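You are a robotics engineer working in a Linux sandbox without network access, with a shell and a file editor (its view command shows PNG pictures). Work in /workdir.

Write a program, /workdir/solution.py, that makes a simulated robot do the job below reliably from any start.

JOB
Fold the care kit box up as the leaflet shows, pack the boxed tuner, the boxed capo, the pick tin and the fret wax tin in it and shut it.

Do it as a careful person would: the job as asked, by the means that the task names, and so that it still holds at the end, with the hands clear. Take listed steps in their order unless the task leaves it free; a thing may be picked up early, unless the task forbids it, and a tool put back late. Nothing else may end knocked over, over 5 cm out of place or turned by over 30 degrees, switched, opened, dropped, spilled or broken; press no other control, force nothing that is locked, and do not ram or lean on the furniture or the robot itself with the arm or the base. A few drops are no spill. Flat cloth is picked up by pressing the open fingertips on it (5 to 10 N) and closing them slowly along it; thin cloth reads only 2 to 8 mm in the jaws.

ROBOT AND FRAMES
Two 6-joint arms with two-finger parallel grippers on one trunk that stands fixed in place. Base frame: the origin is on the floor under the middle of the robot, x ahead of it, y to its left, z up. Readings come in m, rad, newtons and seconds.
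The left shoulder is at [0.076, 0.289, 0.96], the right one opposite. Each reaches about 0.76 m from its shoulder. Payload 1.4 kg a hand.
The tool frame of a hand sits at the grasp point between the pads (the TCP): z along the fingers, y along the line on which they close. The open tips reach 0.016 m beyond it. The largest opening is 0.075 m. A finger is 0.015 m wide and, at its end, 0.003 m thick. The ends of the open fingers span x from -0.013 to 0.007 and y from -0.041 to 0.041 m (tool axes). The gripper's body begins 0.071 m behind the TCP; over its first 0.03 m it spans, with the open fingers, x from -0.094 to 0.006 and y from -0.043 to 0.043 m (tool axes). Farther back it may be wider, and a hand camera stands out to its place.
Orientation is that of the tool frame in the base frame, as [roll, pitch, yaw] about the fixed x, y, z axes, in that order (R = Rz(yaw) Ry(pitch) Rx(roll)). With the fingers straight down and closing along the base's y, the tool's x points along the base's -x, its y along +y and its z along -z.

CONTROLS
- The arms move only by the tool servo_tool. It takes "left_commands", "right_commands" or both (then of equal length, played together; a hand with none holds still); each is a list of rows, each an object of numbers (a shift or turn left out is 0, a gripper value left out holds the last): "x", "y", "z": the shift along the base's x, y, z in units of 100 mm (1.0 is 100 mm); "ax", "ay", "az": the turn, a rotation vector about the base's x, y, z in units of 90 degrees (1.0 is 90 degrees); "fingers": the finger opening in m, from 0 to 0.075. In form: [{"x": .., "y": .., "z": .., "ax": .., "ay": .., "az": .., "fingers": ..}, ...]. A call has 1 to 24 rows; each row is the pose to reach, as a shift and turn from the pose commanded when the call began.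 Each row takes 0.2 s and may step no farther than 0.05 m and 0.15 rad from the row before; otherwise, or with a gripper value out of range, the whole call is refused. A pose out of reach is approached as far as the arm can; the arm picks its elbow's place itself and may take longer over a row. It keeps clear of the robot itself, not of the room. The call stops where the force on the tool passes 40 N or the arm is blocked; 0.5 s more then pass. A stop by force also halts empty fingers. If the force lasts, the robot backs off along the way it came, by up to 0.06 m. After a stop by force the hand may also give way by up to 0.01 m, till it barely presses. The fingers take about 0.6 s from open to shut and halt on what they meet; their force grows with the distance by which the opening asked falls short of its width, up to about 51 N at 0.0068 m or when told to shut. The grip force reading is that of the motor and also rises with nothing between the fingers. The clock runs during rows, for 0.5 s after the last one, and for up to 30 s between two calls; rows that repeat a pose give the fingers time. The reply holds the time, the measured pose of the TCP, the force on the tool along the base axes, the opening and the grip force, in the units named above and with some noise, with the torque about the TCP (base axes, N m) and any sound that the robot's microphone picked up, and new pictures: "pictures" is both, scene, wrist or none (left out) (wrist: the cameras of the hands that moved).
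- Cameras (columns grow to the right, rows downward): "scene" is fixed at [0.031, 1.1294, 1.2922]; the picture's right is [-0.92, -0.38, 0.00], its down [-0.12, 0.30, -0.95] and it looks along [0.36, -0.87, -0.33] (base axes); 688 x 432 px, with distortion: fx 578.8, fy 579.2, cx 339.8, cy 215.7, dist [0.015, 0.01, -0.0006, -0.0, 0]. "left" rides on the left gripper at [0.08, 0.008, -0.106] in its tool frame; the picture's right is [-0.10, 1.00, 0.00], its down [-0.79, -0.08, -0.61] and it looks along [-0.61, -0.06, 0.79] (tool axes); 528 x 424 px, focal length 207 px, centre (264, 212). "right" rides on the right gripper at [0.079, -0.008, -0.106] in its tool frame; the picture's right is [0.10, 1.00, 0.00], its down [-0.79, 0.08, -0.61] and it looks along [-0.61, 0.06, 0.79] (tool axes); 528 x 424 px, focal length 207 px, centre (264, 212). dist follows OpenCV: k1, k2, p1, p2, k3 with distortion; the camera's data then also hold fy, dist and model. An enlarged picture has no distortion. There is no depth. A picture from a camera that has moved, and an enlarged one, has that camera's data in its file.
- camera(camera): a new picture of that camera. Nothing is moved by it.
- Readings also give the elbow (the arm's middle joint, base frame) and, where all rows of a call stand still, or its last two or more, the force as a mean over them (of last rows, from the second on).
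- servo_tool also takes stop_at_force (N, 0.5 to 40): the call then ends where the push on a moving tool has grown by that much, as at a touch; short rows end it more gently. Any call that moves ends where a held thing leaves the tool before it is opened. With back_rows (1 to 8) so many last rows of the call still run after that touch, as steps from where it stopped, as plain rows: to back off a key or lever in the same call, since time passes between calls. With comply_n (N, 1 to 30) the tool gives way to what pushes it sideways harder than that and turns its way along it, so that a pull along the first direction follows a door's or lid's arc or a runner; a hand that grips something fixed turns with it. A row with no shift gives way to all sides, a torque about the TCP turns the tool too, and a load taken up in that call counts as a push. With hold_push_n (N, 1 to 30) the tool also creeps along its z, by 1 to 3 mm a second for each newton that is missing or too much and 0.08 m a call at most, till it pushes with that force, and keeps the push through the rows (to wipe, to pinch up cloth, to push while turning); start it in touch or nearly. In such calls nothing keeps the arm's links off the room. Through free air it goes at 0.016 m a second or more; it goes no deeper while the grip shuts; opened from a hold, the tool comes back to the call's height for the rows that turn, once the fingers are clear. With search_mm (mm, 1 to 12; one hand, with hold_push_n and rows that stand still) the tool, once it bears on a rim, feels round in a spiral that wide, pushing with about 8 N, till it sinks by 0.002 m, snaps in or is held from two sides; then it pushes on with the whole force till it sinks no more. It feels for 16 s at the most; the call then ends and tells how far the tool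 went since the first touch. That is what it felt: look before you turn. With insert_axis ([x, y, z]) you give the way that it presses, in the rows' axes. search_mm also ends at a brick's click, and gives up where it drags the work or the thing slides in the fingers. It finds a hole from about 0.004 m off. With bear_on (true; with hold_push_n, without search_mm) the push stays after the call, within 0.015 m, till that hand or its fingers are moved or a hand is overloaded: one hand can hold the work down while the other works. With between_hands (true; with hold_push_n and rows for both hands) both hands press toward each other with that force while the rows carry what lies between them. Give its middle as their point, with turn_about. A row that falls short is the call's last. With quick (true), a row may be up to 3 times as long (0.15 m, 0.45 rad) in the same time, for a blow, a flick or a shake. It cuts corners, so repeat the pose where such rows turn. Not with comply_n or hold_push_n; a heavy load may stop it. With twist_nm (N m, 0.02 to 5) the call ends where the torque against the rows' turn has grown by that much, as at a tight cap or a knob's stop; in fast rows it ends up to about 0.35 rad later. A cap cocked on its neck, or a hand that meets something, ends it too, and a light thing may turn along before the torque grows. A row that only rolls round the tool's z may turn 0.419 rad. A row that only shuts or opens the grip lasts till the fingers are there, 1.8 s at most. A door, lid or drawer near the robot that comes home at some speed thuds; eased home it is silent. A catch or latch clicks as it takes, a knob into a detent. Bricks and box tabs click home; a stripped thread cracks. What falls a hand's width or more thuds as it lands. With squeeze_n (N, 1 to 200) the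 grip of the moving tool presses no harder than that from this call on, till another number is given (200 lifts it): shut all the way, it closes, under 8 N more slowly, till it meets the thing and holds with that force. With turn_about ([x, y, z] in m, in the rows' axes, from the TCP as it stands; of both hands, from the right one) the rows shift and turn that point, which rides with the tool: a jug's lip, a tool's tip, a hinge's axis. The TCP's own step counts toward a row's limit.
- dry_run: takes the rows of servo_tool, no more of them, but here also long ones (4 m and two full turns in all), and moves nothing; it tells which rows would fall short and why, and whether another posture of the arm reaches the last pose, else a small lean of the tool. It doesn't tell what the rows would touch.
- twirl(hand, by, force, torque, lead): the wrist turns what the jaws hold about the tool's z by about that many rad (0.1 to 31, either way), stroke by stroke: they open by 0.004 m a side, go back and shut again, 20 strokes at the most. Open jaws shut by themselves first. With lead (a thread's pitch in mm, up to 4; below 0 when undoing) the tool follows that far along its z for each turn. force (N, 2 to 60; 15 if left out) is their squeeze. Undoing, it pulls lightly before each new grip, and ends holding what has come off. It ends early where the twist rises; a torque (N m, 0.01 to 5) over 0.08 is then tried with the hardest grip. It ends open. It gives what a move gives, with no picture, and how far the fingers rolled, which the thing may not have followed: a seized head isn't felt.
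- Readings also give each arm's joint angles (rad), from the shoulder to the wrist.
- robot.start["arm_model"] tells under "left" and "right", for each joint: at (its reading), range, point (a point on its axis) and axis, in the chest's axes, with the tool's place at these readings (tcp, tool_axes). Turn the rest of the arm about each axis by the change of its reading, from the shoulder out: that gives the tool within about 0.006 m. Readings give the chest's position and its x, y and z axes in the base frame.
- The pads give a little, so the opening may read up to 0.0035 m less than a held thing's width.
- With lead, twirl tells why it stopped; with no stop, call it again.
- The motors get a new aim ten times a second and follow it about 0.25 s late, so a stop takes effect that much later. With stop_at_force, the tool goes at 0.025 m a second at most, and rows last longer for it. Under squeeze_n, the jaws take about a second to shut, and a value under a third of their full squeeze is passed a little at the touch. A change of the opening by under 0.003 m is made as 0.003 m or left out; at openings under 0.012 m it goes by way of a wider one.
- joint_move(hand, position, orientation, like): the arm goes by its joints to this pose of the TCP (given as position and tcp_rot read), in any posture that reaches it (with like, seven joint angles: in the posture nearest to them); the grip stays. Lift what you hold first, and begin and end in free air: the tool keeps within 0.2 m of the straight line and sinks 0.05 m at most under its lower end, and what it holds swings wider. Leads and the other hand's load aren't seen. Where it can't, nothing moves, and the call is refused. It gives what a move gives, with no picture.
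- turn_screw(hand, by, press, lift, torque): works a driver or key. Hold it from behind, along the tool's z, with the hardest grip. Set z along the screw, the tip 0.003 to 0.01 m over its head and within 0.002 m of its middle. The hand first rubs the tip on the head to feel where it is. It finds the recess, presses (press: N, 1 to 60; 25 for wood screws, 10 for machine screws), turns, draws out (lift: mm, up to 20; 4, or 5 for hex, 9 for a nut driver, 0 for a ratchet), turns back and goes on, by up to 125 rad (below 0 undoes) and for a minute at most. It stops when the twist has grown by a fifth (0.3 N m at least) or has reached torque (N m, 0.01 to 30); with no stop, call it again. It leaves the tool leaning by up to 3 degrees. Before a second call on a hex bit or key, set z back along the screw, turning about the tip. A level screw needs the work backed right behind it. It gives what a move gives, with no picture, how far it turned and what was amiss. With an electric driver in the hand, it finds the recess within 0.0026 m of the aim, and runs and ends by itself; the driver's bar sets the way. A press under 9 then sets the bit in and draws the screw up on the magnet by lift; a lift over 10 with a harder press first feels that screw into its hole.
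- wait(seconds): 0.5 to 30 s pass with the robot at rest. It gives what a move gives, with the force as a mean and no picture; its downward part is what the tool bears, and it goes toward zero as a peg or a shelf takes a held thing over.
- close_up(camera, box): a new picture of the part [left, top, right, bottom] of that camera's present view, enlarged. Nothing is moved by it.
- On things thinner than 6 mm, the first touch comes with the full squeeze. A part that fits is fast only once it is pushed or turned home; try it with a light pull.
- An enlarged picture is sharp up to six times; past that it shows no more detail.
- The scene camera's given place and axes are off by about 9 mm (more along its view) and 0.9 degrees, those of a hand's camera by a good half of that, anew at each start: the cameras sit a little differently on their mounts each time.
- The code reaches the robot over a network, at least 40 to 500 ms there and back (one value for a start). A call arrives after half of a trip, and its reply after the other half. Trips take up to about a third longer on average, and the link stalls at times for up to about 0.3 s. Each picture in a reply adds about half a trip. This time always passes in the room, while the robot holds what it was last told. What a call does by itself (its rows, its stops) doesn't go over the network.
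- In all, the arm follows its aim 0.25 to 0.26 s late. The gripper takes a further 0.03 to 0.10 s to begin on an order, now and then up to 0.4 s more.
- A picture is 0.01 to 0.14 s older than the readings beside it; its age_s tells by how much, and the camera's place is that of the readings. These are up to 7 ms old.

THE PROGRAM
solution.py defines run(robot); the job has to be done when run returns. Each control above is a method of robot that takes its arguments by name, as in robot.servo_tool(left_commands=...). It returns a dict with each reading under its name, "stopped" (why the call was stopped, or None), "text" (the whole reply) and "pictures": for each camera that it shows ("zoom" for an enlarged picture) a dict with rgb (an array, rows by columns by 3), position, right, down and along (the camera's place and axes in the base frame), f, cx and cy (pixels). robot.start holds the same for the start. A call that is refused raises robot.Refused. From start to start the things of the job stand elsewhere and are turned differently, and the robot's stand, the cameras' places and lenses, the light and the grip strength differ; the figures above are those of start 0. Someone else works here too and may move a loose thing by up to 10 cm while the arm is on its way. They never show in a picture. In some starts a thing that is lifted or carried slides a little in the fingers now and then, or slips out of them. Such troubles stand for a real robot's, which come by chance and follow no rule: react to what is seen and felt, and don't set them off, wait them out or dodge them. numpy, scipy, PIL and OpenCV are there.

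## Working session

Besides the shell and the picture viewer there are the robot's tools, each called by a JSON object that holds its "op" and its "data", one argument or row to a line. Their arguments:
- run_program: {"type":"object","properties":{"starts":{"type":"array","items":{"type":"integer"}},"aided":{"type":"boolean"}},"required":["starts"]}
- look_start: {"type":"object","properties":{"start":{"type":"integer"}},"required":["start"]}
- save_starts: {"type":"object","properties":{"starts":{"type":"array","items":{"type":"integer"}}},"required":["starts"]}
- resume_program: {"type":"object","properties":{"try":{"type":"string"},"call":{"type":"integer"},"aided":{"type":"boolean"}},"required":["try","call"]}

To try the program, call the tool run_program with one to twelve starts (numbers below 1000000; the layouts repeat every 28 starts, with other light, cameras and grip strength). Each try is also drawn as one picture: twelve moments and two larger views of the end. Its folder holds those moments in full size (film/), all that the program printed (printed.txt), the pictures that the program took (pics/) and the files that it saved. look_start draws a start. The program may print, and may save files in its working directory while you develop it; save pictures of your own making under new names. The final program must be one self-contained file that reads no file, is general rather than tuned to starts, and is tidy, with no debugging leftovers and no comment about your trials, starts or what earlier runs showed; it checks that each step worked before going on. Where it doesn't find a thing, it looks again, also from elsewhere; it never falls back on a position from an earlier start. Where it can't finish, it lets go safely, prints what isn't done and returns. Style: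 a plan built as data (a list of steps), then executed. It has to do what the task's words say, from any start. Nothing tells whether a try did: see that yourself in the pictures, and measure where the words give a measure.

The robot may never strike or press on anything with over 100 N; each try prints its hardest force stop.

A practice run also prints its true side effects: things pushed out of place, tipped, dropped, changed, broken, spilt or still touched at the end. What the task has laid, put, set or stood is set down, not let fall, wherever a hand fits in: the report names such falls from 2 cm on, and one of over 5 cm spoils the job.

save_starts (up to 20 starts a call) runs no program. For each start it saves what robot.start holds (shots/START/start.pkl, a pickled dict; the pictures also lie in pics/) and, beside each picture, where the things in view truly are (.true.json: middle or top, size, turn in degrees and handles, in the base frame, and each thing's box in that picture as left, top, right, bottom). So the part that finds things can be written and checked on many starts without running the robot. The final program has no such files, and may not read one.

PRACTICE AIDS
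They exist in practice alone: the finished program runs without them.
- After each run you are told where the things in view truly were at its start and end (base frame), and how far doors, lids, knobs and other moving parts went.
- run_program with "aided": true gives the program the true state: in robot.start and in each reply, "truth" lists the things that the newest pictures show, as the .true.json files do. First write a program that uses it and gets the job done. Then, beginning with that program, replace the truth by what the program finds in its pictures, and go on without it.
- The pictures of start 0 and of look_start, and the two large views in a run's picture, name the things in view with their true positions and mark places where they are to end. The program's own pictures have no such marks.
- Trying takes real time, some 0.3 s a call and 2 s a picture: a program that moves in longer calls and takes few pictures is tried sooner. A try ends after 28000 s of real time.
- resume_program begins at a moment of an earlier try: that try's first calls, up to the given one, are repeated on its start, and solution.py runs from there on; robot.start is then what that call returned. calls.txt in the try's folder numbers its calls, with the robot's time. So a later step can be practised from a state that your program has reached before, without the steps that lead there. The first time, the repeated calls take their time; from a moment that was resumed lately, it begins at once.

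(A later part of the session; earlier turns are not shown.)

```bash
cd /workdir && wc -l src/*.py && cat src/a_math.py src/b_card.py
```

```text
   98 src/a_math.py
  109 src/b_card.py
  228 src/c_see.py
  138 src/d_rig.py
  176 src/e_job.py
  307 src/f_fold.py
  138 src/g_pack.py
   57 src/h_plan.py
 1251 total
"""Folds the care kit box, packs the four goods in it and shuts it."""
import copy
import heapq
import itertools
from collections import namedtuple
import cv2
import numpy as np
from scipy.spatial import ConvexHull
from scipy.spatial.distance import cdist
from scipy.spatial.transform import Rotation,Slerp
SIDE={'left':1,'right':-1}
OTHER={'left':'right','right':'left'}
X,Y,Z=np.eye(3)
DOWN=np.diag([-1.,1.,-1.])
TABLE_Z=0.74
BOARD_Z=0.753
BOARD_HALF=np.array([0.17,0.39])
HALF=0.0015
TIP=0.016
OPEN=0.075
class Trouble(Exception):
    """A step could not be done."""
def vec(*a): return np.array(a,float)
def cos(degrees): return np.cos(np.radians(degrees))
def sin(degrees): return np.sin(np.radians(degrees))
def corners(*values): return np.array(list(itertools.product(*values)),float)
def unit(v): return v/np.linalg.norm(v)
def rot(v):
    """Rotation matrix of a rotation vector."""
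    x,y,z=v; a=(x*x+y*y+z*z)**0.5
    if a<1e-12: return np.eye(3)
    K=np.array([[0,-z,y],[z,0,-x],[-y,x,0]])/a
    return np.eye(3)+np.sin(a)*K+(1-np.cos(a))*K@K
def turn(axis,degrees): return rot(np.asarray(axis)*np.radians(degrees))
def rotvec(R): return Rotation.from_matrix(R).as_rotvec()
def heading(direction): return np.degrees(np.arctan2(direction[1],direction[0]))
def hand_axes(yaw,lean_x=0,lean_y=0):
    """Fingers down, yawed about the vertical, the wrist leaning so many degrees toward +x and +y."""
    return rot(np.radians([-lean_y,lean_x,0]))@turn(Z,yaw)@DOWN
def solve(residuals,x,sigma,scale,prior=0,rounds=3):
    """Robust Gauss-Newton fit with a Gaussian prior; gives the parameters, residuals and standard deviations."""
    for _ in range(rounds):
        r=residuals(x); J=np.array([(residuals(x+d)-r)*1e3 for d in np.diag(sigma)*1e-3]).T
        w=1/(1+(r/scale)**2)**2/scale**2; H=J.T@(J*w[:,None])+np.eye(len(x))
        x=x-sigma*np.linalg.solve(H,J.T@(w*r)+(x-prior)/sigma)
    return x,residuals(x),np.sqrt(np.diag(np.linalg.inv(H)))*sigma
JOINT_LOW=vec(-2.583,-1.535,0.035,-1.535,0.035,-2.059)
JOINT_HIGH=vec(3.019,2.059,3.054,1.535,3.106,2.059)
WRIST=vec(-0.044,0,-0.1663)
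STIFF=vec(300,345,350,25,14,14)
GIVE=vec(0.28,0.46,0.24,0.18,0.05,0.23)
FLEX=vec(0.001,0.0012,0.0016,0.0125,0.022,0.01)
DEAD=np.radians([0.15,0.35,0.35,0.45,0.45,0.5])
def inverse(h,p,R):
    """Joint angles for a tool pose, and how far they stay from the arm's limits."""
    s=SIDE[h]; W=p+R@WRIST-vec(0.06,0.3*s,0.96); a=np.arctan2(W[1],W[0]); M=rot(-a*Z)@R@DOWN
    tilt=-np.arcsin(np.clip(M[1,2],-1,1)); pitch=np.arctan2(M[0,2],M[2,2]); roll=np.arctan2(M[1,0],M[1,1])
    u=np.hypot(W[0],W[1])-0.02+0.074*np.sin(pitch); v=W[2]+0.074*np.cos(pitch)
    upper,fore=0.264,np.hypot(0.245,0.06); d=np.hypot(u,v)
    bend=np.arccos(np.clip((d*d-upper**2-fore**2)/(2*upper*fore),-1,1))
    shoulder=np.arctan2(u,v)-np.arctan2(fore*np.sin(bend),upper+fore*np.cos(bend)); elbow=bend+np.arctan2(0.06,0.245)
    q=vec(-s*a,shoulder,elbow,pitch-shoulder-elbow+np.pi,np.pi/2+s*tilt,s*roll)
    return q,min(np.min(q-JOINT_LOW),np.min(JOINT_HIGH-q),(upper+fore-d)*10)
def chain(h,q):
    """Tool pose, and the joints' axes and places, at these joint angles."""
    s=SIDE[h]; A=rot(-s*q[0]*Z); foot=vec(0.06,0.3*s,0.96); shoulder=foot+A[:,0]*0.02
    elbow=shoulder+A@rot(q[1]*Y)[:,2]*0.264; knuckle=elbow+A@rot((q[1]+q[2]-np.pi/2)*Y)@[0.245,0,0.06]
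    B=A@rot((q[1]+q[2]+q[3]-np.pi)*Y); wrist=knuckle-B[:,2]*0.074
    C=B@rot(s*(q[4]-np.pi/2)*X); R=C@rot(s*q[5]*Z)@DOWN
    return wrist-R@WRIST,R,np.array([-s*Z,A[:,1],A[:,1],A[:,1],s*B[:,0],s*C[:,2]]),np.array([foot,shoulder,elbow,knuckle,wrist,wrist])
def torques(h,q,force,at):
    """Joint torques of a force at a point given in tool axes."""
    p,R,axes,joints=chain(h,q)
    return np.sum(axes*np.cross(p+R@at-joints,force),1)
def weight_torques(h,q):
    """Joint torques of the arm's own weight."""
    p,R,axes,j=chain(h,q); out=np.zeros(6)
    for last,mass,at in((2,1.4,(j[1]+j[2])/2),(3,1.0,(j[2]+j[3])/2),(3,0.45,j[3]),(4,0.4,j[4]),(6,0.8,p+R@[-0.03,0,-0.1])):
        out[:last]+=np.sum(axes*np.cross(at-j,-9.81*mass*Z),1)[:last]
    return out
class Arm:
    """How an arm's true pose differs from its readings: joint offsets, a shift, and its camera's mount and lens."""
    SIGMA=np.r_[0.01,0.012,0.012,0.05,0.03,0.045,0.014,0.005,0.005,[0.004]*3,[0.007]*3,0.005]
    PRIOR=np.r_[0,-0.017,0,0.02,0,0,0.008,np.zeros(8),0.004]
    def __init__(self,h): self.h=h; self.x=self.PRIOR.copy(); self.board_tint=vec(0,-0.12)
    def bent(self,q,command):
        """Joint angles with the give under the arm's weight and under the load that the servo error tells."""
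        e=q-command
        return q+FLEX*weight_torques(self.h,q)+GIVE*(e-np.clip(e,-DEAD,DEAD))
    def pose(self,bent,x=None):
        x=self.x if x is None else x
        p,R=chain(self.h,bent+x[:6])[:2]
        return p+x[6:9],R
    def aim(self,p,R,force,at):
        """Joint readings at which the tool truly stands at p, R, and the commands for it to exert the force there."""
        q,margin=inverse(self.h,p-self.x[6:9],R); lead=torques(self.h,q,force,at)/STIFF
        q=q-self.x[:6]-FLEX*weight_torques(self.h,q)+GIVE*lead
        return q,q+lead,margin
def both_sides(points): return list(points)+[(-x,y) for x,y in reversed(points)]
class Panel:
    """A flat part of the blank; its outline is in the axes of the unfolded blank."""
    def __init__(self,parent,crease,outward,outline):
        self.parent=parent; self.outline=np.c_[np.array(outline)/1000,np.zeros(len(outline))]
        self.crease=vec(*crease,0)/1000; self.outward=vec(*outward,0); self.axis=np.cross(self.outward,Z)
        points,normals=[],[]
        for a,b in zip(self.outline,np.roll(self.outline,-1,0)):
            n=int(np.linalg.norm(b-a)/0.005)
            points+=[a+(b-a)*(i+0.5)/n for i in range(n)]; normals+=[unit(np.cross(b-a,Z))]*n
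        self.points,self.normals=np.array(points),np.array(normals)
        self.bounds=ConvexHull(self.outline[:,:2]).equations
    def covers(self,points,margin=0.0): return (points[:,:2]@self.bounds[:,:2].T+self.bounds[:,2]<margin).all(1)
def make_panels():
    """The blank in mm: x across it, y toward the front wall, origin in the middle of the base."""
    P={'base':Panel(None,(0,0),(0,1),both_sides([(86.5,-76.6),(86.5,76.5)])),
       'W':Panel('base',(0,76.5),(0,1),both_sides([(86.8,76.5),(86.8,124.6)])),
       'T':Panel('W',(0,124.6),(0,1),both_sides([(83,124.6),(83,131.6)])),
       'I':Panel('T',(0,131.6),(0,1),both_sides([(81.7,131.6),(81.7,177),(64,177),(62,180),(31,180),(29,177)])),
       'B':Panel('base',(0,-76.6),(0,-1),both_sides([(86.5,-124.6),(86.5,-76.6)])),
       'L':Panel('B',(0,-124.6),(0,-1),both_sides([(83,-268),(83,-124.6)])),
       'LF':Panel('L',(0,-267.8),(0,-1),both_sides([(65.5,-307.8),(77.5,-267.8)]))}
    wing=[(82,-261.5),(122,-246),(122,-174.5),(113.6,-158.3),(106.3,-146.3),(98,-137.7),(90,-132.7),(82,-131.3)]
    for n,s in(('F',1),('N',-1)):
        def mirrored(points,s=s): return [(s*x,y) for x,y in points][::s]
        P[n]=Panel('base',(s*86.5,0),(s,0),mirrored([(86.5,-73.6),(134.4,-73.6),(134.4,73.6),(86.5,73.6)]))
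        P[n+'F']=Panel(n,(0,73.2),(0,1),mirrored([(89.5,73.2),(132.5,73.2),(132.5,113.5),(122,133.1),(89.5,133.1)]))
        P[n+'B']=Panel(n,(0,-73.2),(0,-1),mirrored([(89.5,-129.3),(122.5,-129.3),(132.5,-109),(132.5,-73.2),(89.5,-73.2)]))
        P[n+'W']=Panel('L',(s*82,0),(s,0),mirrored(wing))
    return P
PANELS=make_panels()
LOCKED={'W':90,'T':80,'I':99,'F':89,'N':89,'FF':90,'NF':90}
def panel_frames(R,t,angles):
    """For every panel, the rotation and shift from the unfolded blank's axes into the room."""
    frames={'base':(R,t)}
    for name,panel in PANELS.items():
        if panel.parent:
            R,t=frames[panel.parent]; fold=turn(panel.axis,angles.get(name,0))
            frames[name]=(R@fold,t+R@(panel.crease-fold@panel.crease))
    return frames
def placed(frames,names,points):
    out=np.empty_like(points)
    for name in set(names):
        k=names==name; out[k]=points[k]@frames[name][0].T+frames[name][1]
    return out
def flat_outline():
    """Points and normals of the flat blank's outline, at the board's level."""
    points=np.concatenate([panel.points for panel in PANELS.values()]); normals=np.concatenate([panel.normals for panel in PANELS.values()])
    outer=~np.any([panel.covers(points+normals*0.008,0.002) for panel in PANELS.values()],0)
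    return points[outer][::3]+Z*BOARD_Z,normals[outer][::3]
class Swing:
    """The plane in which a flap turns, so many mm along its crease."""
    def __init__(self,frames,name,along):
        panel=PANELS[name]; R,t=frames[panel.parent]
        self.origin=t+R@(panel.crease+np.abs(panel.axis)*along/1000); self.out,self.up,self.axis=R@panel.outward,R[:,2],R@panel.axis
    def ray(self,angle): return self.out*cos(angle)+self.up*sin(angle)
    def way(self,angle): return self.ray(angle+90)
    def back(self,angle,radius): return self.origin+self.ray(angle)*radius-self.way(angle)*HALF
class Board:
    """The packing board, which lies on the table."""
    def __init__(self,x,y,yaw): self.yaw,self.R,self.t=yaw,turn(Z,yaw),vec(x,y,0)
    def local(self,points): return (points-self.t)@self.R
    def beyond(self,points):
        """How far points lie outside the board's edge; below zero over the board."""
        return np.max(np.abs(self.local(points)[...,:2])-BOARD_HALF,-1)
    def level(self,points,margin=0.0): return np.where(self.beyond(points)<margin,BOARD_Z,TABLE_Z)
    def leaflet_gap(self,balls):
        """How far the balls stay from the place behind the board where the leaflet leans."""
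        x,y,z=self.local(balls[:,:3]).T
        return np.min(np.maximum(0.18+0.45*(z-TABLE_Z)-0.9*x,np.abs(y)-0.25)-balls[:,3])
    def outline(self,camera):
        """Points and normals of the board's edge as a camera sees it, in the board's axes."""
        along=np.linspace(-0.95,0.95,20); eye=self.local(camera.t); points,normals=[],[]
        for normal in(X,-X,Y,-Y):
            edge=(normal+np.outer(along,np.cross(Z,normal)))*vec(*BOARD_HALF,0)
            points.append(edge+Z*(TABLE_Z if (eye-edge[0])@normal>0 else BOARD_Z)); normals+=[normal]*len(along)
        return np.concatenate(points),np.array(normals)
    def rests(self,point,solid):
        """Heights and tips with which a solid can rest here: on the board, on the table, or leaning on the edge."""
        local=self.local(point); k=np.argmax(np.abs(local[:2])-BOARD_HALF); out=self.R[:,k]*np.sign(local[k])
        beyond,reach,high=self.beyond(point),np.max(solid@out),np.max(solid[:,2])
        if beyond<0.005: yield BOARD_Z+high,np.eye(3)
        if beyond>reach-0.005: yield TABLE_Z+high,np.eye(3)
        if -0.002<beyond<reach+0.006:
            slope=min(0.6,(BOARD_Z-TABLE_Z)/(reach+max(0,beyond-0.3*high)))
            yield TABLE_Z+reach*slope+high*np.sqrt(1-slope**2),rot(np.cross(Z,out)*np.arcsin(slope))
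class Good:
    """One of the things to pack: its size in mm, how much a tint speaks for it, and its pose once it has been seen."""
    def __init__(self,name,size,colour):
        self.name,self.half,self.colour=name,vec(*size)/2000,colour; self.round=size[0]==size[1]; self.p,self.R=None,np.eye(3)
        ring=[(cos(a),sin(a)) for a in range(0,360,10)] if self.round else corners((1,-1),(1,-1))
        self.solid=np.array([(x,y,z) for x,y in ring for z in(1,-1)])*self.half
        self.radius=np.hypot(*self.solid[0,:2])
    def points(self): return self.p+self.solid@self.R.T
    def postures(self):
        """Ways for the good to lie on a level top, and how unlikely they are."""
        yaws=[turn(Z,a) for a in range(0,180,30)]
        if self.round: return [(0,np.eye(3))]+[(0.5,yaw@turn(X,90)) for yaw in yaws]
        return [(0,yaw) for yaw in yaws]+[(0.5,yaw@turn(axis,90)) for yaw in yaws for axis in(X,Y)]
    def gap(self,balls):
        local=np.abs((balls[:,:3]-self.p)@self.R)
        if self.round: local=np.c_[np.hypot(local[:,0],local[:,1]),np.zeros(len(local)),local[:,2]]
        return np.min(np.linalg.norm(np.maximum(local-self.half,0),axis=1)-balls[:,3])
def make_goods():
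    goods=[Good('boxed tuner',(60,42,22),lambda red,blue:np.minimum(blue,-1.5*red)/0.2),
           Good('boxed capo',(66,36,18),lambda red,blue:(red+0.8*blue)/0.2),
           Good('pick tin',(48,48,17),lambda red,blue:(-blue-0.22)/0.2),
           Good('fret wax tin',(44,44,18),lambda red,blue:(-red-np.maximum(blue,0))/0.13)]
    return {good.name:good for good in goods}
```

```bash
cd /workdir && cat src/f_fold.py
```

```text
Flap=namedtuple('Flap','width inner crease alongs spots top rest')
SIDE_ALONGS=[('left',35),('right',-35)]
WING_ALONGS=[('right',-215),('left',-200)]
FLAPS={'N':Flap(0.048,0.021,0.147,SIDE_ALONGS,[('base',x,y) for x in(45,25,0) for y in(-50,50)],133,78),
       'F':Flap(0.048,0.021,0.147,SIDE_ALONGS,[('base',x,y) for x in(-55,-30,0) for y in(-50,50)],133,78),
       'I':Flap(0.0454,0.015,0.16,[('left',-22),('left',22)],[],0,0),
       'NW':Flap(0.04,0.025,0.13,WING_ALONGS,[('L',30,-140),('L',0,-140),('B',0,-115)],156,93),
       'FW':Flap(0.04,0.025,0.13,WING_ALONGS,[('L',-30,-140),('L',0,-140),('B',0,-115)],156,93),
       'LF':Flap(0.04,0.025,0.155,[('right',-10),('right',15)],[('L',0,-150),('L',0,-135)],106,63)}
DWELL=8
STARTED=17
Work=namedtuple('Work','cost hand goals how')
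def cheapest(job,works):
    """The cheapest of the ways to work that its hand can reach."""
    for work in sorted(works,key=lambda w:w.cost):
        if job.reaches(work.hand,*work.goals): return work
    raise Trouble('it is out of reach')
def holds(job,h,spots,shapes):
    """Ways for a fingertip to press on one of the spots while the card takes these shapes: cost, goal and the arm's balls."""
    s=SIDE[h]; found=[]
    for rank,(name,x,y) in enumerate(spots):
        R,t=job.frames()[name]; point=t+R@vec(x/1000,y/1000,HALF)
        for yaw,lean_x,lean_y in corners((-90,-45,0,45,90),(-20,0,15),(0,15,30,42)):
            goal=tip_goal(point,job.axes(-s*yaw,lean_x,s*lean_y)); balls,margin=arm_balls(h,goal)
            if job.slack(balls,margin)>0 and job.reaches(h,goal.raised(0.05)):
                room=min(card_gap(balls[balls[:,2]>point[2]+0.008],frames) for frames in shapes)
                if room>0.004: found.append((rank*4+np.hypot(lean_x,lean_y)/3-min(room,0.012)*1000,goal,balls))
    return sorted(found,key=lambda hold:hold[0])
def paired(job,works,spots,shapes):
    """The cheapest of the ways to work, with a hold for the other hand that keeps clear of it."""
    options={}; pairs=[]
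    for work in sorted(works,key=lambda w:w.cost):
        h=work.hand
        if pairs and work.cost>min(pair[0] for pair in pairs)+12: break
        if not job.reaches(h,*work.goals): continue
        if h not in options: options[h]=holds(job,OTHER[h],spots,shapes)
        swept=np.concatenate([arm_balls(h,goal)[0] for goal in work.goals])
        pairs+=itertools.islice(((work.cost+cost,work,hold) for cost,hold,balls in options[h] if ball_gap(swept,balls)>0.033),1)
    if not pairs: raise Trouble('the two hands cannot reach it together')
    return min(pairs,key=lambda pair:pair[0])[1:]
def press(rig,h,goal,wanted):
    """Touches down on a goal and presses till the readings tell the wanted force; gives the push that this takes."""
    push=wanted/2; rig.move(**{h:[goal.raised(-0.005),goal.but(force=-Z*push)]},step=0.008)
    for _ in range(2):
        if rig.force(h)<wanted-2: push+=(wanted-rig.force(h))*0.75; rig.move(**{h:goal.but(force=-Z*push)},step=0.008)
    return push
def bear_down(job,h,hold,wanted=27):
    job.travel(h,hold.raised(0.008)); press(job.rig,h,hold,wanted)
def approach(job,h,goal):
    """Takes a hand to a goal above the box, and makes sure from there that the box has stayed in its place."""
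    job.park(OTHER[h]); job.travel(h,goal); job.rig.settle(h,look=True); job.confirm(h)
def stances(job,name,alongs):
    """Ways to stand with the jaws across a flap: cost, hand, place along the crease, the hand's axes and the outer finger."""
    for rank,(h,along) in enumerate(alongs):
        swing=job.swing(name,along)
        for finger in(1,-1):
            across=unit(swing.out*[1,1,0])*finger; upright=np.array([np.cross(across,-Z),across,-Z]).T
            for lean in(0,12,-12,22,-22,32,-32):
                R=turn(swing.out,lean)@upright
                yield rank*2+abs(lean)+np.linalg.norm(rotvec(R@DOWN))*3,h,along,R,finger
def station(job,name):
    """The box's place for work on its near side ('out', wholly on the board) or on its far side ('home', in reach)."""
    board=job.board; x,y,_=board.local(vec(0.402,0.03,0)); y=np.clip(y,-0.06,0.18); x=np.clip(x,-0.115,0.015)
    if name=='out': x=max(x,-0.018)
    return vec(*(board.t+board.R@vec(x,y,0))[:2],board.yaw)
def slide(job,name):
    """Slides the box to a station under a fingertip of each hand."""
    rig=job.rig; x,y,yaw=target=station(job,name)
    def there(): return np.all(np.abs(job.place-target)<(0.009,0.015,2.5))
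    if there(): return True
    shift,twist=vec(x,y,job.t[2])+X*0.006*np.tanh((x-job.t[0])/0.005),turn(Z,yaw-job.place[2]); paths={}
    def moved(goal): return goal.but(p=shift+twist@(goal.p-job.t),R=twist@goal.R)
    for h,spots in(('right',[('L',0,-200),('L',0,-170),('L',0,-140)]),('left',[('base',0,y) for y in(25,0,-25)])):
        others=[arm_balls(OTHER[h],path[1])[0] for path in paths.values()]
        works=[Work(cost,h,[moved(goal),moved(goal).raised(0.06)],goal) for cost,goal,balls in holds(job,h,spots,[job.frames()]) if all(ball_gap(balls,other)>0.035 for other in others)]
        a=cheapest(job,works).how; b=moved(a); pull=(b.p-a.p)*min(3/np.linalg.norm(b.p-a.p),300)
        paths[h]=[a.raised(0.008),a.raised(-0.005),a.but(force=-Z*9),a.but(force=pull-Z*9),b.but(force=pull-Z*9)]
    approach(job,'left',paths['left'][0].raised(0.07)); job.travel('right',paths['right'][0]); job.travel('left',paths['left'][0])
    rig.move(**{h:path[1:] for h,path in paths.items()},step=0.01,hold=0)
    rig.follow(limit=32,loose=Z,**{h:path[-1] for h,path in paths.items()})
    rig.move(**{h:[Goal(*rig.pose(h),0).raised(height) for height in(0.004,0.06)] for h in paths},step=0.02)
    job.put_box(*target); job.inspect()
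    return there()
def rock(job,name):
    """Lifts a low flap: one finger bears on the card, the other grips the flap's edge, and the hand rocks."""
    rig=job.rig; width,inner=FLAPS[name][:2]; rest=max(0,job.angles[name]); span=inner+width*cos(rest); wide=min(OPEN,span+0.009)
    def stand(along,R,finger,tilt,opening,push=0):
        swing=job.swing(name,along)
        return tip_goal(swing.origin-swing.out*inner+Z*HALF,turn(swing.axis,tilt)@R,opening,-finger,-Z*push)
    def clear(h,goal):
        balls=arm_balls(h,goal)[0]
        return card_gap(balls[balls[:,2]>BOARD_Z+0.03],job.frames())>-0.009
    works=[Work(cost-top*1.5,h,[stand(*how,-2.5,wide).raised(0.06),stand(*how,-2.5,wide),stand(*how,top,span-0.01)],(how,top))
           for cost,h,*how in stances(job,name,FLAPS[name].alongs) for top in vec(27,30,34)+5*(name=='I')]
    _,h,goals,(how,top)=cheapest(job,[work for work in works if all(clear(work.hand,goal) for goal in work.goals)])
    approach(job,h,goals[0]); approach(job,h,stand(*how,-2.5,wide).raised(0.01+width*sin(rest))); both=finger_end(how[1],0.025,-how[2]); path=[]
    job.expect((name,),{name:rest/2+20}); rig.move(**{h:stand(*how,-2.5,wide).raised(0.004)}); rig.settle(h); push=press(rig,h,stand(*how,-2.5,wide).but(at=both),29)
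    rig.move(**{h:stand(*how,-2.5,span,push).but(at=both,opening=span-0.012)},squeeze=22,hold=3)
    for tilt in np.linspace(0,top,6)[1:]:
        rise=(width*sin(rest+3)+inner*sin(tilt))/width; gap=inner*cos(tilt)+width*np.sqrt(max(0,1-rise**2))-0.003
        path.append(stand(*how,tilt,gap,push).but(opening=gap-0.009))
    rig.move(**{h:path},hold=8); free=stand(*how,top,OPEN,push*0.7)
    rig.move(**{h:[free,free,free.raised(0.003),stand(*how,0,OPEN).raised(0.06)]},squeeze=200)
    job.inspect()
def pry(job,name):
    """Starts a flat flap on its crease, so that a finger can get at its edge."""
    if job.angles[name]<STARTED: rock(job,name)
    return job.angles[name]>=STARTED
def fold_over(job,name):
    """Pushes a started flap over its crease while the other hand holds the card down."""
    rig=job.rig; width,_,crease,alongs,spots,top,wanted=FLAPS[name]; rest=job.angles[name]
    if rest>wanted-9: return True
    if rest<STARTED-4: return pry(job,name) and fold_over(job,name)
    def route(along,R,finger):
        swing=job.swing(name,along); R=turn(swing.axis,-7)@R; radius=width-0.012
        def on_edge(a):
            force=swing.way(a)*(0.019*crease*(a-rest/2)/width+0.3)-swing.ray(a)*np.interp(a,(35,60),(7,0))
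            return tip_goal(swing.back(a,width)-Z*min(0.012,width*sin(rest)-0.002),R,0.06,finger,force)
        def on_face(a): return tip_goal(swing.back(a,radius),R,0.06,finger,swing.way(a)*(0.013*crease*a/radius)+swing.ray(a)*np.interp(a,(100,150),(0,3.5)))
        beside=on_edge(rest).eased().shifted(swing.out*0.012)
        return [beside.raised(0.035),beside]+[on_edge(a) for a in np.linspace(rest,85,8)]+[on_face(a) for a in np.linspace(95,top,6)]
    works=[Work(cost,h,[path[0].raised(0.03),path[1],path[9],path[-1]],how) for cost,h,*how in stances(job,name,alongs) for path in[route(*how)]]
    (_,h,goals,how),hold=paired(job,works,spots,[job.frames(**{name:a}) for a in(rest,90,top)])
    approach(job,h,goals[1].raised(0.045)); path=route(*how); bear_down(job,OTHER[h],hold); rig.move(**{h:path[0]},hold=0); rig.settle(h)
    job.expect((name,),{name:wanted}); rig.move(**{h:path[1:10]},step=0.008,hold=0)
    if all(rig.follow(within=0.005,**{h:goal}) for goal in path[10:]): rig.wait(DWELL)
    rig.move(**{h:[goal.eased() for goal in path[:-8:-1]]+[path[-7].raised(0.04)]})
    job.park(OTHER[h]); job.inspect()
    if job.angles[name]<30: rock(job,name)
    return job.angles[name]>wanted-9
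class Contact:
    """A spot on the card that a fingertip pushes one way with some force, and the card's shape at that moment."""
    def __init__(self,point,way,push,frames): self.point,self.way,self.push,self.frames=point,way,push,frames
    def leading(self,R,opening,finger,up=0.0):
        """The spot of the finger, so far above its end, that goes first; finger 0 stands for the closed pair."""
        u=np.tanh(5*self.way@R); back,thick=0.011+0.77*up,0.003+0.21*up
        return vec((0.005-back)/2+u[0]*(0.005+back)/2,finger*(opening+thick)/2+u[1]*thick*(1-abs(finger)/2),TIP-up)
    def goal(self,R,opening,finger):
        at=self.leading(R,opening,finger)
        return Goal(self.point-R@at,R,opening,self.way*self.push,at)
    def usable(self,job,h,name,R,opening,finger):
        """Whether the fingertip, and nothing else of the arm, would touch the card."""
        if (self.leading(R,opening,finger)-self.leading(R,opening,finger,0.03))@(self.way@R)<-0.0015: return False
        balls,margin=arm_balls(h,self.goal(R,opening,finger)); n=len(FINGER)
        idle=np.delete(balls,np.arange(n*(finger<0),n*(1+(finger<=0))),0)
        return job.slack(balls,margin)>0 and card_gap(balls,self.frames,[name])>0.003 and card_gap(idle,{name:self.frames[name]})>0.005
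def search_axes(h,usable,stages):
    """The cost and the hand's axes at each stage of a stroke, with the least leaning and turning; None if there are none."""
    grid=corners(np.arange(-135,136,22.5),(-30,-20,-10,0,10,20),SIDE[h]*vec(-10,0,10,20,30,40))
    axes=np.array([hand_axes(*g) for g in grid]); lean=np.hypot(grid[:,1],grid[:,2])/2/stages
    turns=np.degrees(np.arccos(np.clip((np.einsum('aij,bij->ab',axes,axes)-1)/2,-1,1)))
    queue=sorted((cost,(i,)) for i,cost in enumerate(lean)); seen=set()
    while queue:
        cost,route=heapq.heappop(queue); k,i=len(route)-1,route[-1]
        if (k,i) in seen: continue
        seen.add((k,i))
        if not usable(k,axes[i]): continue
        if k==stages-1: return cost,axes[list(route)]
        for j in np.flatnonzero(turns[i]<33):
            if (k+1,j) not in seen: heapq.heappush(queue,(cost+lean[j]+turns[i,j]**2/400,route+(j,)))
    return None
def fold_ear(job,name):
    """Sweeps an ear round with a fingertip while the other hand holds the card down."""
    rig=job.rig; side=name[0]; rest=job.angles[name]; sx,sy=np.sign(PANELS[name].outline[0,:2]); radius,top=0.042,135
    if rest>68: return True
    def contact(a,off=0.0):
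        frames=job.frames(**{name:a,side:np.interp(a,(60,130),(88,78))}); swing=Swing(frames,name,sx*104)
        return Contact(swing.back(a,radius)-swing.way(a)*off,swing.way(a),0 if off else 0.001*(a-rest)/radius+0.5,frames)
    def beside(R,opening,finger): return contact(rest,0.012+0.046*cos(job.angles[side])).goal(R,0.06*abs(finger),finger)
    keys=np.linspace(rest,top,6); contacts=[contact(a) for a in keys]; works=[]
    for h,how in itertools.product(SIDE,((0,0),(0.034,1),(0.034,-1))):
        found=search_axes(h,lambda k,R:contacts[k].usable(job,h,name,R,*how) and (k or job.reaches(h,beside(R,*how))),len(keys))
        if found:
            goals=[c.goal(R,*how) for c,R in zip(contacts,found[1])]
            works.append(Work((SIDE[h]!=sy)*10+found[0],h,[goals[0].raised(0.06),*goals],(found[1],*how)))
    spots=[('L',-20,-170),('L',-20,-240)] if sy>0 else [('W',-20,105),('L',-20,-250),('LF',-20,-290)]
    (_,h,_,(axes,*how)),hold=paired(job,works,spots,[job.frames(**{name:a}) for a in(rest,90,top)])
    between=Slerp(keys,Rotation.from_matrix(axes))
    def goal(a,off=0.0): return contact(a,off).goal(between(a).as_matrix(),*how)
    approach(job,h,beside(axes[0],*how).raised(0.05)); bear_down(job,OTHER[h],hold)
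    stroke=[beside(axes[0],*how),goal(rest,0.012)]+[goal(a) for a in np.linspace(rest,top,16)]
    job.expect((side,name),{name:82,side:70}); rig.move(**{h:stroke},step=0.012,hold=0); rig.wait(DWELL)
    back=[goal(a,0.006) for a in np.linspace(top,max(rest,top/2),5)]; rig.move(**{h:back+[back[-1].raised(0.07)]})
    job.park(OTHER[h]); job.inspect()
    return job.angles[name]>68
def set_upright(job,name):
    """Closes the jaws over a side wall, which stands it up straight."""
    rig=job.rig
    if job.angles[name]>76: return True
    def stand(along,R,opening,out=0.0):
        swing=job.swing(name,along)
        return tip_goal(swing.origin+swing.out*out+Z*0.012,turn(swing.axis,3)@R,opening)
    works=[Work(cost,h,[stand(*how,0.05,0.01).raised(0.06),stand(*how,0.05)],how) for cost,h,*how,_ in stances(job,name,[('left',15),('right',-15)])]
    _,h,goals,how=cheapest(job,[work for work in works if card_gap(arm_balls(work.hand,work.goals[1])[0],job.frames(),[name])>0.003])
    approach(job,h,goals[0]); job.expect((name,),{name:79})
    rig.move(**{h:stand(*how,0.05,0.01)},step=0.02,hold=0); rig.move(**{h:[stand(*how,0.03)]+[stand(*how,0.004)]*2},squeeze=22,hold=3); rig.wait(DWELL)
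    rig.move(**{h:[stand(*how,0.04)]*3+[stand(*how,0.04).raised(0.08)]},squeeze=200)
    job.inspect()
    return job.angles[name]>73
CURL=[(0,12,12,5,36),(0,18,18,4,28),(2,22,30,4,22),(4,23,44,4,20)]
RISE=[(6,23,58,4,20),(22,23,56,4,19),(40,22,54,3,15),(58,22,52,3,10),(72,22,55,3,6),(74,23,68,4,3),(76,23,84,5,0)]
TUCK=[(82,12,97,5,-6),(87,12,99,5,-10),(90,12,104,5,-12),(91,12,117,5,-14),(91,12,120,5,-20,-25),(91,12,120,5,-25,-48),
      *((91,12,120,5,-28,-68,0.013*k) for k in range(6)),(91,12,122,5,-28,-58,0.065),(91,12,129,5,-28,-60,0.065)]
LOCK=[(79,56,-61,3.7,4),(79,54,-62,3.7,7),(79,54,-65,3,12),(78,54,-69,2,16),(77,53,-73,1,19),(76,52,-77,0,22),(74,50,-81,0,25),(73,49,-85,0,29),(72,48,-88,0,34),(72,48,-88,0,39),(72,48,-88,0,44)]
def roll_front(job):
    """Rolls the front wall up and over the ears with one finger; the other finger then presses its tabs home."""
    rig=job.rig; h='left'; ahead=job.R[:,1]; now=[job.angles[name] for name in'WTI']; sides={name:job.angles[name] for name in('F','N','FF','NF')}
    if now[0]>78: return True
    def on_inner(wall,top,inner,push,lean,yaw=0,opening=0.0):
        """The leading finger on the inner wall's back at these angles."""
        swing=job.swing('I',-20,W=wall,T=top,I=inner); slope=wall+top+inner
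        point=swing.back(inner,0.0454)-swing.ray(inner+max(0,72-slope))*0.012; point[2]=max(point[2],BOARD_Z+0.007)
        R=turn(Z,yaw)@job.axes(0,0,lean); at=vec(0.005,-opening/2-0.003*(slope<190),TIP)
        return Goal(point-R@at,R,opening,swing.way(inner+max(0,55-slope))*push,at)
    def on_top(y,z,yaw,out,down):
        """The other finger on the wall's top."""
        R=turn(Z,yaw)@job.axes(0,0,-28); at=vec(-0.003,0.0325,TIP)
        return Goal(job.at(37,y,z)-R@at,R,0.065,ahead*out-Z*down,at)
    def further(wall,top,inner,*more):
        """A goal of the stroke, bent on by as much as the creases have set already, but not down into the ears."""
        wall=max(wall,now[0]); most=np.interp(wall,(58,76,90),(186,196,215))-wall-top
        return on_inner(wall,top,max(inner,min(most,now[1]+now[2]+(inner-27)*0.85)),*more)
    def strokes():
        curl=[on_inner(0,0,0,0,40).shifted(ahead*d) for d in(0.014,-0.008)]+[further(*key) for key in CURL]
        if now[0]>8: curl=[on_inner(*now,0,15).shifted(-job.swing('I',0).way(now[2])*d) for d in(0.02,0)]
        return curl,[further(*key) for key in RISE if key[0]>now[0]-20],[further(*key) for key in TUCK]
    curl,rise,tuck=strokes()
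    hold=paired(job,[Work(0,h,[curl[0].raised(0.05),curl[0],*rise],None)],[('base',x,y) for y in(-20,-35,-50) for x in(0,20,-20)],[job.frames()])[1]
    later=paired(job,[Work(0,h,[*tuck,on_top(*LOCK[-1])],None)],[('L',-20,-170),('L',-20,-240)],[job.frames()])[1]
    approach(job,h,curl[0].raised(0.05)); curl,rise,tuck=strokes(); bear_down(job,'right',hold)
    sprung=[dict(zip('WTI',angles),**sides) for angles in((52,30,80),(46,1,72),(20,30,80),(20,5,45),now)]
    job.expect(('W','I'),*sprung,LOCKED); rig.move(left=curl,step=0.01,hold=0); rising=all(rig.follow(left=goal) for goal in rise)
    rig.move(right=hold.backed(0.09)); bear_down(job,'right',later,20); rig.heard=''
    if rising and all(rig.follow(left=goal,limit=27) for goal in tuck):
        for key in LOCK:
            if not rig.follow(left=on_top(*key),limit=36,loose=Z) or rig.heard.count('click')>1 or rig.tip(h,1)[2]<job.t[2]+0.041: break
        rig.wait(2); rig.move(left=[goal.raised(0.004) for goal in tuck[:-3:-1]],step=0.008,hold=0)
    rig.move(left=rig.goal[h].raised(0.07),step=0.02)
    if 'click' in rig.heard: job.expect(('W','I'),LOCKED,*sprung)
    job.park('right'); job.inspect()
    return job.angles['W']>78
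def start_back(job):
    """Pinches a wing lightly and lifts the lid by it, which breaks the back wall's crease."""
    rig=job.rig; h='right'; top=55; rest=job.angles['B']
    if rest>14: return True
    def pinch(name,finger,lean,back,opening=0.0):
        R,t=job.frames(B=back)[name]; outward=PANELS[name].outward; point=t+R@(outward*0.11+vec(0,-0.232,0))
        across=R[:,2]*finger*outward[0]; fingers=turn(job.R[:,0],-lean-back*0.55)@-Z; fingers=unit(fingers-across*(fingers@across))
        return Goal(point-fingers*0.004,np.array([np.cross(across,fingers),across,fingers]).T,opening)
    works=[Work(abs(how[2]+10)+(how[0]=='FW')*3,h,[pinch(*how,rest,0.03).backed(0.05),pinch(*how,rest,0.03),pinch(*how,top,0.03)],how) for how in itertools.product(('NW','FW'),(1,-1),(-10,-20,0))]
    works=[work for work in works if all(card_gap(arm_balls(h,goal)[0],job.frames(B=a),[work.how[0]])>0.003 for goal,a in zip(work.goals[1:],(rest,top)))]
    (_,_,goals,how),hold=paired(job,works,[('base',0,-10),('base',0,20)],[job.frames()])
    approach(job,h,goals[0]); bear_down(job,'left',hold,15); job.expect(('B',),{'B':20})
    rig.move(right=pinch(*how,rest,0.03),step=0.02); rig.move(right=pinch(*how,rest),squeeze=8,hold=6)
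    rig.move(right=[pinch(*how,a) for a in np.linspace(rest,top,8)],step=0.02); rig.wait(DWELL)
    rig.move(right=[pinch(*how,a) for a in np.linspace(top,top*0.45,4)],step=0.02); free=pinch(*how,top*0.45,0.03)
    rig.move(right=[free]*4+[free.backed(0.06)],squeeze=200)
    job.park('left'); job.inspect()
    return job.angles['B']>14
def behind_lid(job,back,lid,push,radius=0.143):
    """The goal at which the right hand's closed fingers push the lid's outer face."""
    slope=back+lid; swing=job.swing('L',0,B=back,L=lid); lean=np.interp(slope,(25,60,90),(42,32,22))
    point=swing.back(lid,radius)-swing.ray(lid+max(0,100-lean-slope))*0.016; R=job.axes(0,0,-lean); at=vec(-0.003,0.003*(slope<170),TIP)
    return Goal(point-R@at,R,0.0,swing.way(lid)*push,at)
def raise_back(job):
    """Pushes the lid up from behind till the back wall stands, and lets it spring back half way."""
    rig=job.rig; back,lid=job.angles['B'],job.angles['L']
    if back>36: return True
    hold=paired(job,[Work(0,'right',[behind_lid(job,a,lid,0) for a in(back,60,90)],None)],[('base',0,-10),('base',0,20),('base',0,40)],[job.frames(B=a) for a in(back,92)])[1]
    approach(job,'right',behind_lid(job,back-8,lid,0).backed(0.045).raised(0.05)); bear_down(job,'left',hold,15); job.expect(('B',),{'B':45})
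    start=behind_lid(job,back-8,lid,0); path=[behind_lid(job,a,lid+8,1.5) for a in np.linspace(back,90,8)]
    rig.move(right=[start.backed(0.045),start]+path,step=0.02); rig.follow(right=path[-1]); rig.wait(DWELL)
    away=[behind_lid(job,a,lid,0) for a in np.linspace(90,42,5)]; rig.move(right=away+[away[-1].backed(0.06)],step=0.02)
    job.park('right','left'); job.inspect()
    return job.angles['B']>36
SHUT={'B':88,'L':93,'LF':87}
def shut(job):
    """Lowers the lid, bends its flap in behind the front wall and presses it home; a finger keeps the box from sliding."""
    rig=job.rig; back,lid,rest=(job.angles[name] for name in('B','L','LF')); ahead=job.R[:,1]
    def is_shut(): return job.angles['B']>82 and job.angles['B']+job.angles['L']>174
    if is_shut(): return True
    def stop(s,height,push=0.0,gap=0.0):
        R=job.axes(0,0,38*s); at=vec(-0.003,-s*0.003,TIP)
        return Goal(job.at(0,s*(78+gap),height)-R@at,R,0.0,-s*ahead*push,at)
    def astride(lid,lean,opening,down,push=0.0):
        R=job.axes(0,0,lean); at=vec(-0.003,-opening/2,TIP)
        return Goal(job.swing('L',0,B=90).back(lid,0.121)-R@at,R,opening,-Z*down-ahead*push,at)
    def cage(lid,flap):
        span=job.swing('L',0,B=90).back(lid,0.121)-job.swing('LF',0,B=90,L=lid).back(flap,0.024)
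        return astride(lid,np.degrees(np.arcsin(unit(span)[2])),np.linalg.norm(span),1.5,max(0,flap-rest)*0.1)
    approach(job,'left',stop(1,60,gap=25)); rig.move(left=[stop(1,22,gap=15),stop(1,22,gap=2)],step=0.02)
    keys=[(a,lid+4,1.5,0.143) for a in np.linspace(back,70,3) if lid<10]+[(80,12,2,0.12),(90,15,2,0.11),(90,30,2,0.1),(90,45,2,0.09),(90,58,2,0.085),(90,66,2,0.085)]
    start=behind_lid(job,back-8,lid,0,0.143 if lid<10 else 0.1); job.travel('right',start.backed(0.045).raised(0.05))
    sprung=[{'B':48,'L':30,'LF':rest},{'B':48,'L':54,'LF':65},{'B':81,'L':61,'LF':0},{'B':back,'L':lid,'LF':rest}]; job.expect(tuple(SHUT),*sprung,SHUT)
    rig.move(right=[start.backed(0.045),start]+[behind_lid(job,*k) for k in keys if k[0]+k[1]>back+lid],step=0.015)
    rig.follow(left=stop(1,22,1,gap=2),right=behind_lid(job,90,69,2,0.085)); job.expect(('L',),{'B':89,'L':68},{})
    beside=astride(69,20,0.065,0).shifted(Z*0.02+ahead*0.055)
    rig.move(left=[stop(1,22,gap=15).backed(0.05),beside],step=0.02,hold=2,look=True); job.measure([rig.view('left')]); job.expect(tuple(SHUT),SHUT,*sprung)
    rig.move(left=[astride(69,20,0.065,0).shifted(Z*0.02+ahead*0.005),astride(68,20,0.065,1)],step=0.01)
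    rig.move(right=[rig.goal['right'].backed(0.04),stop(-1,90,gap=30),stop(-1,38,gap=20),stop(-1,38,gap=3)],step=0.02); rig.follow(right=stop(-1,38,1))
    for key in((67,65),(66,80),(66,95),(66,108),(72,108),(78,104)):
        goal=cage(*key); rig.follow(left=goal,right=stop(-1,38,-goal.force@ahead))
    for key in((81,25),(85,8),(89,-8),(92,-10)): rig.follow(left=astride(*key,0.03,3),right=stop(-1,38,1))
    rig.wait(DWELL); rig.move(right=[stop(-1,38,gap=20),stop(-1,100,gap=30)],step=0.02)
    rig.move(left=[rig.goal['left'].raised(height) for height in(0.008,0.05)],step=0.01)
    job.park('right'); job.inspect()
    return is_shut()
```

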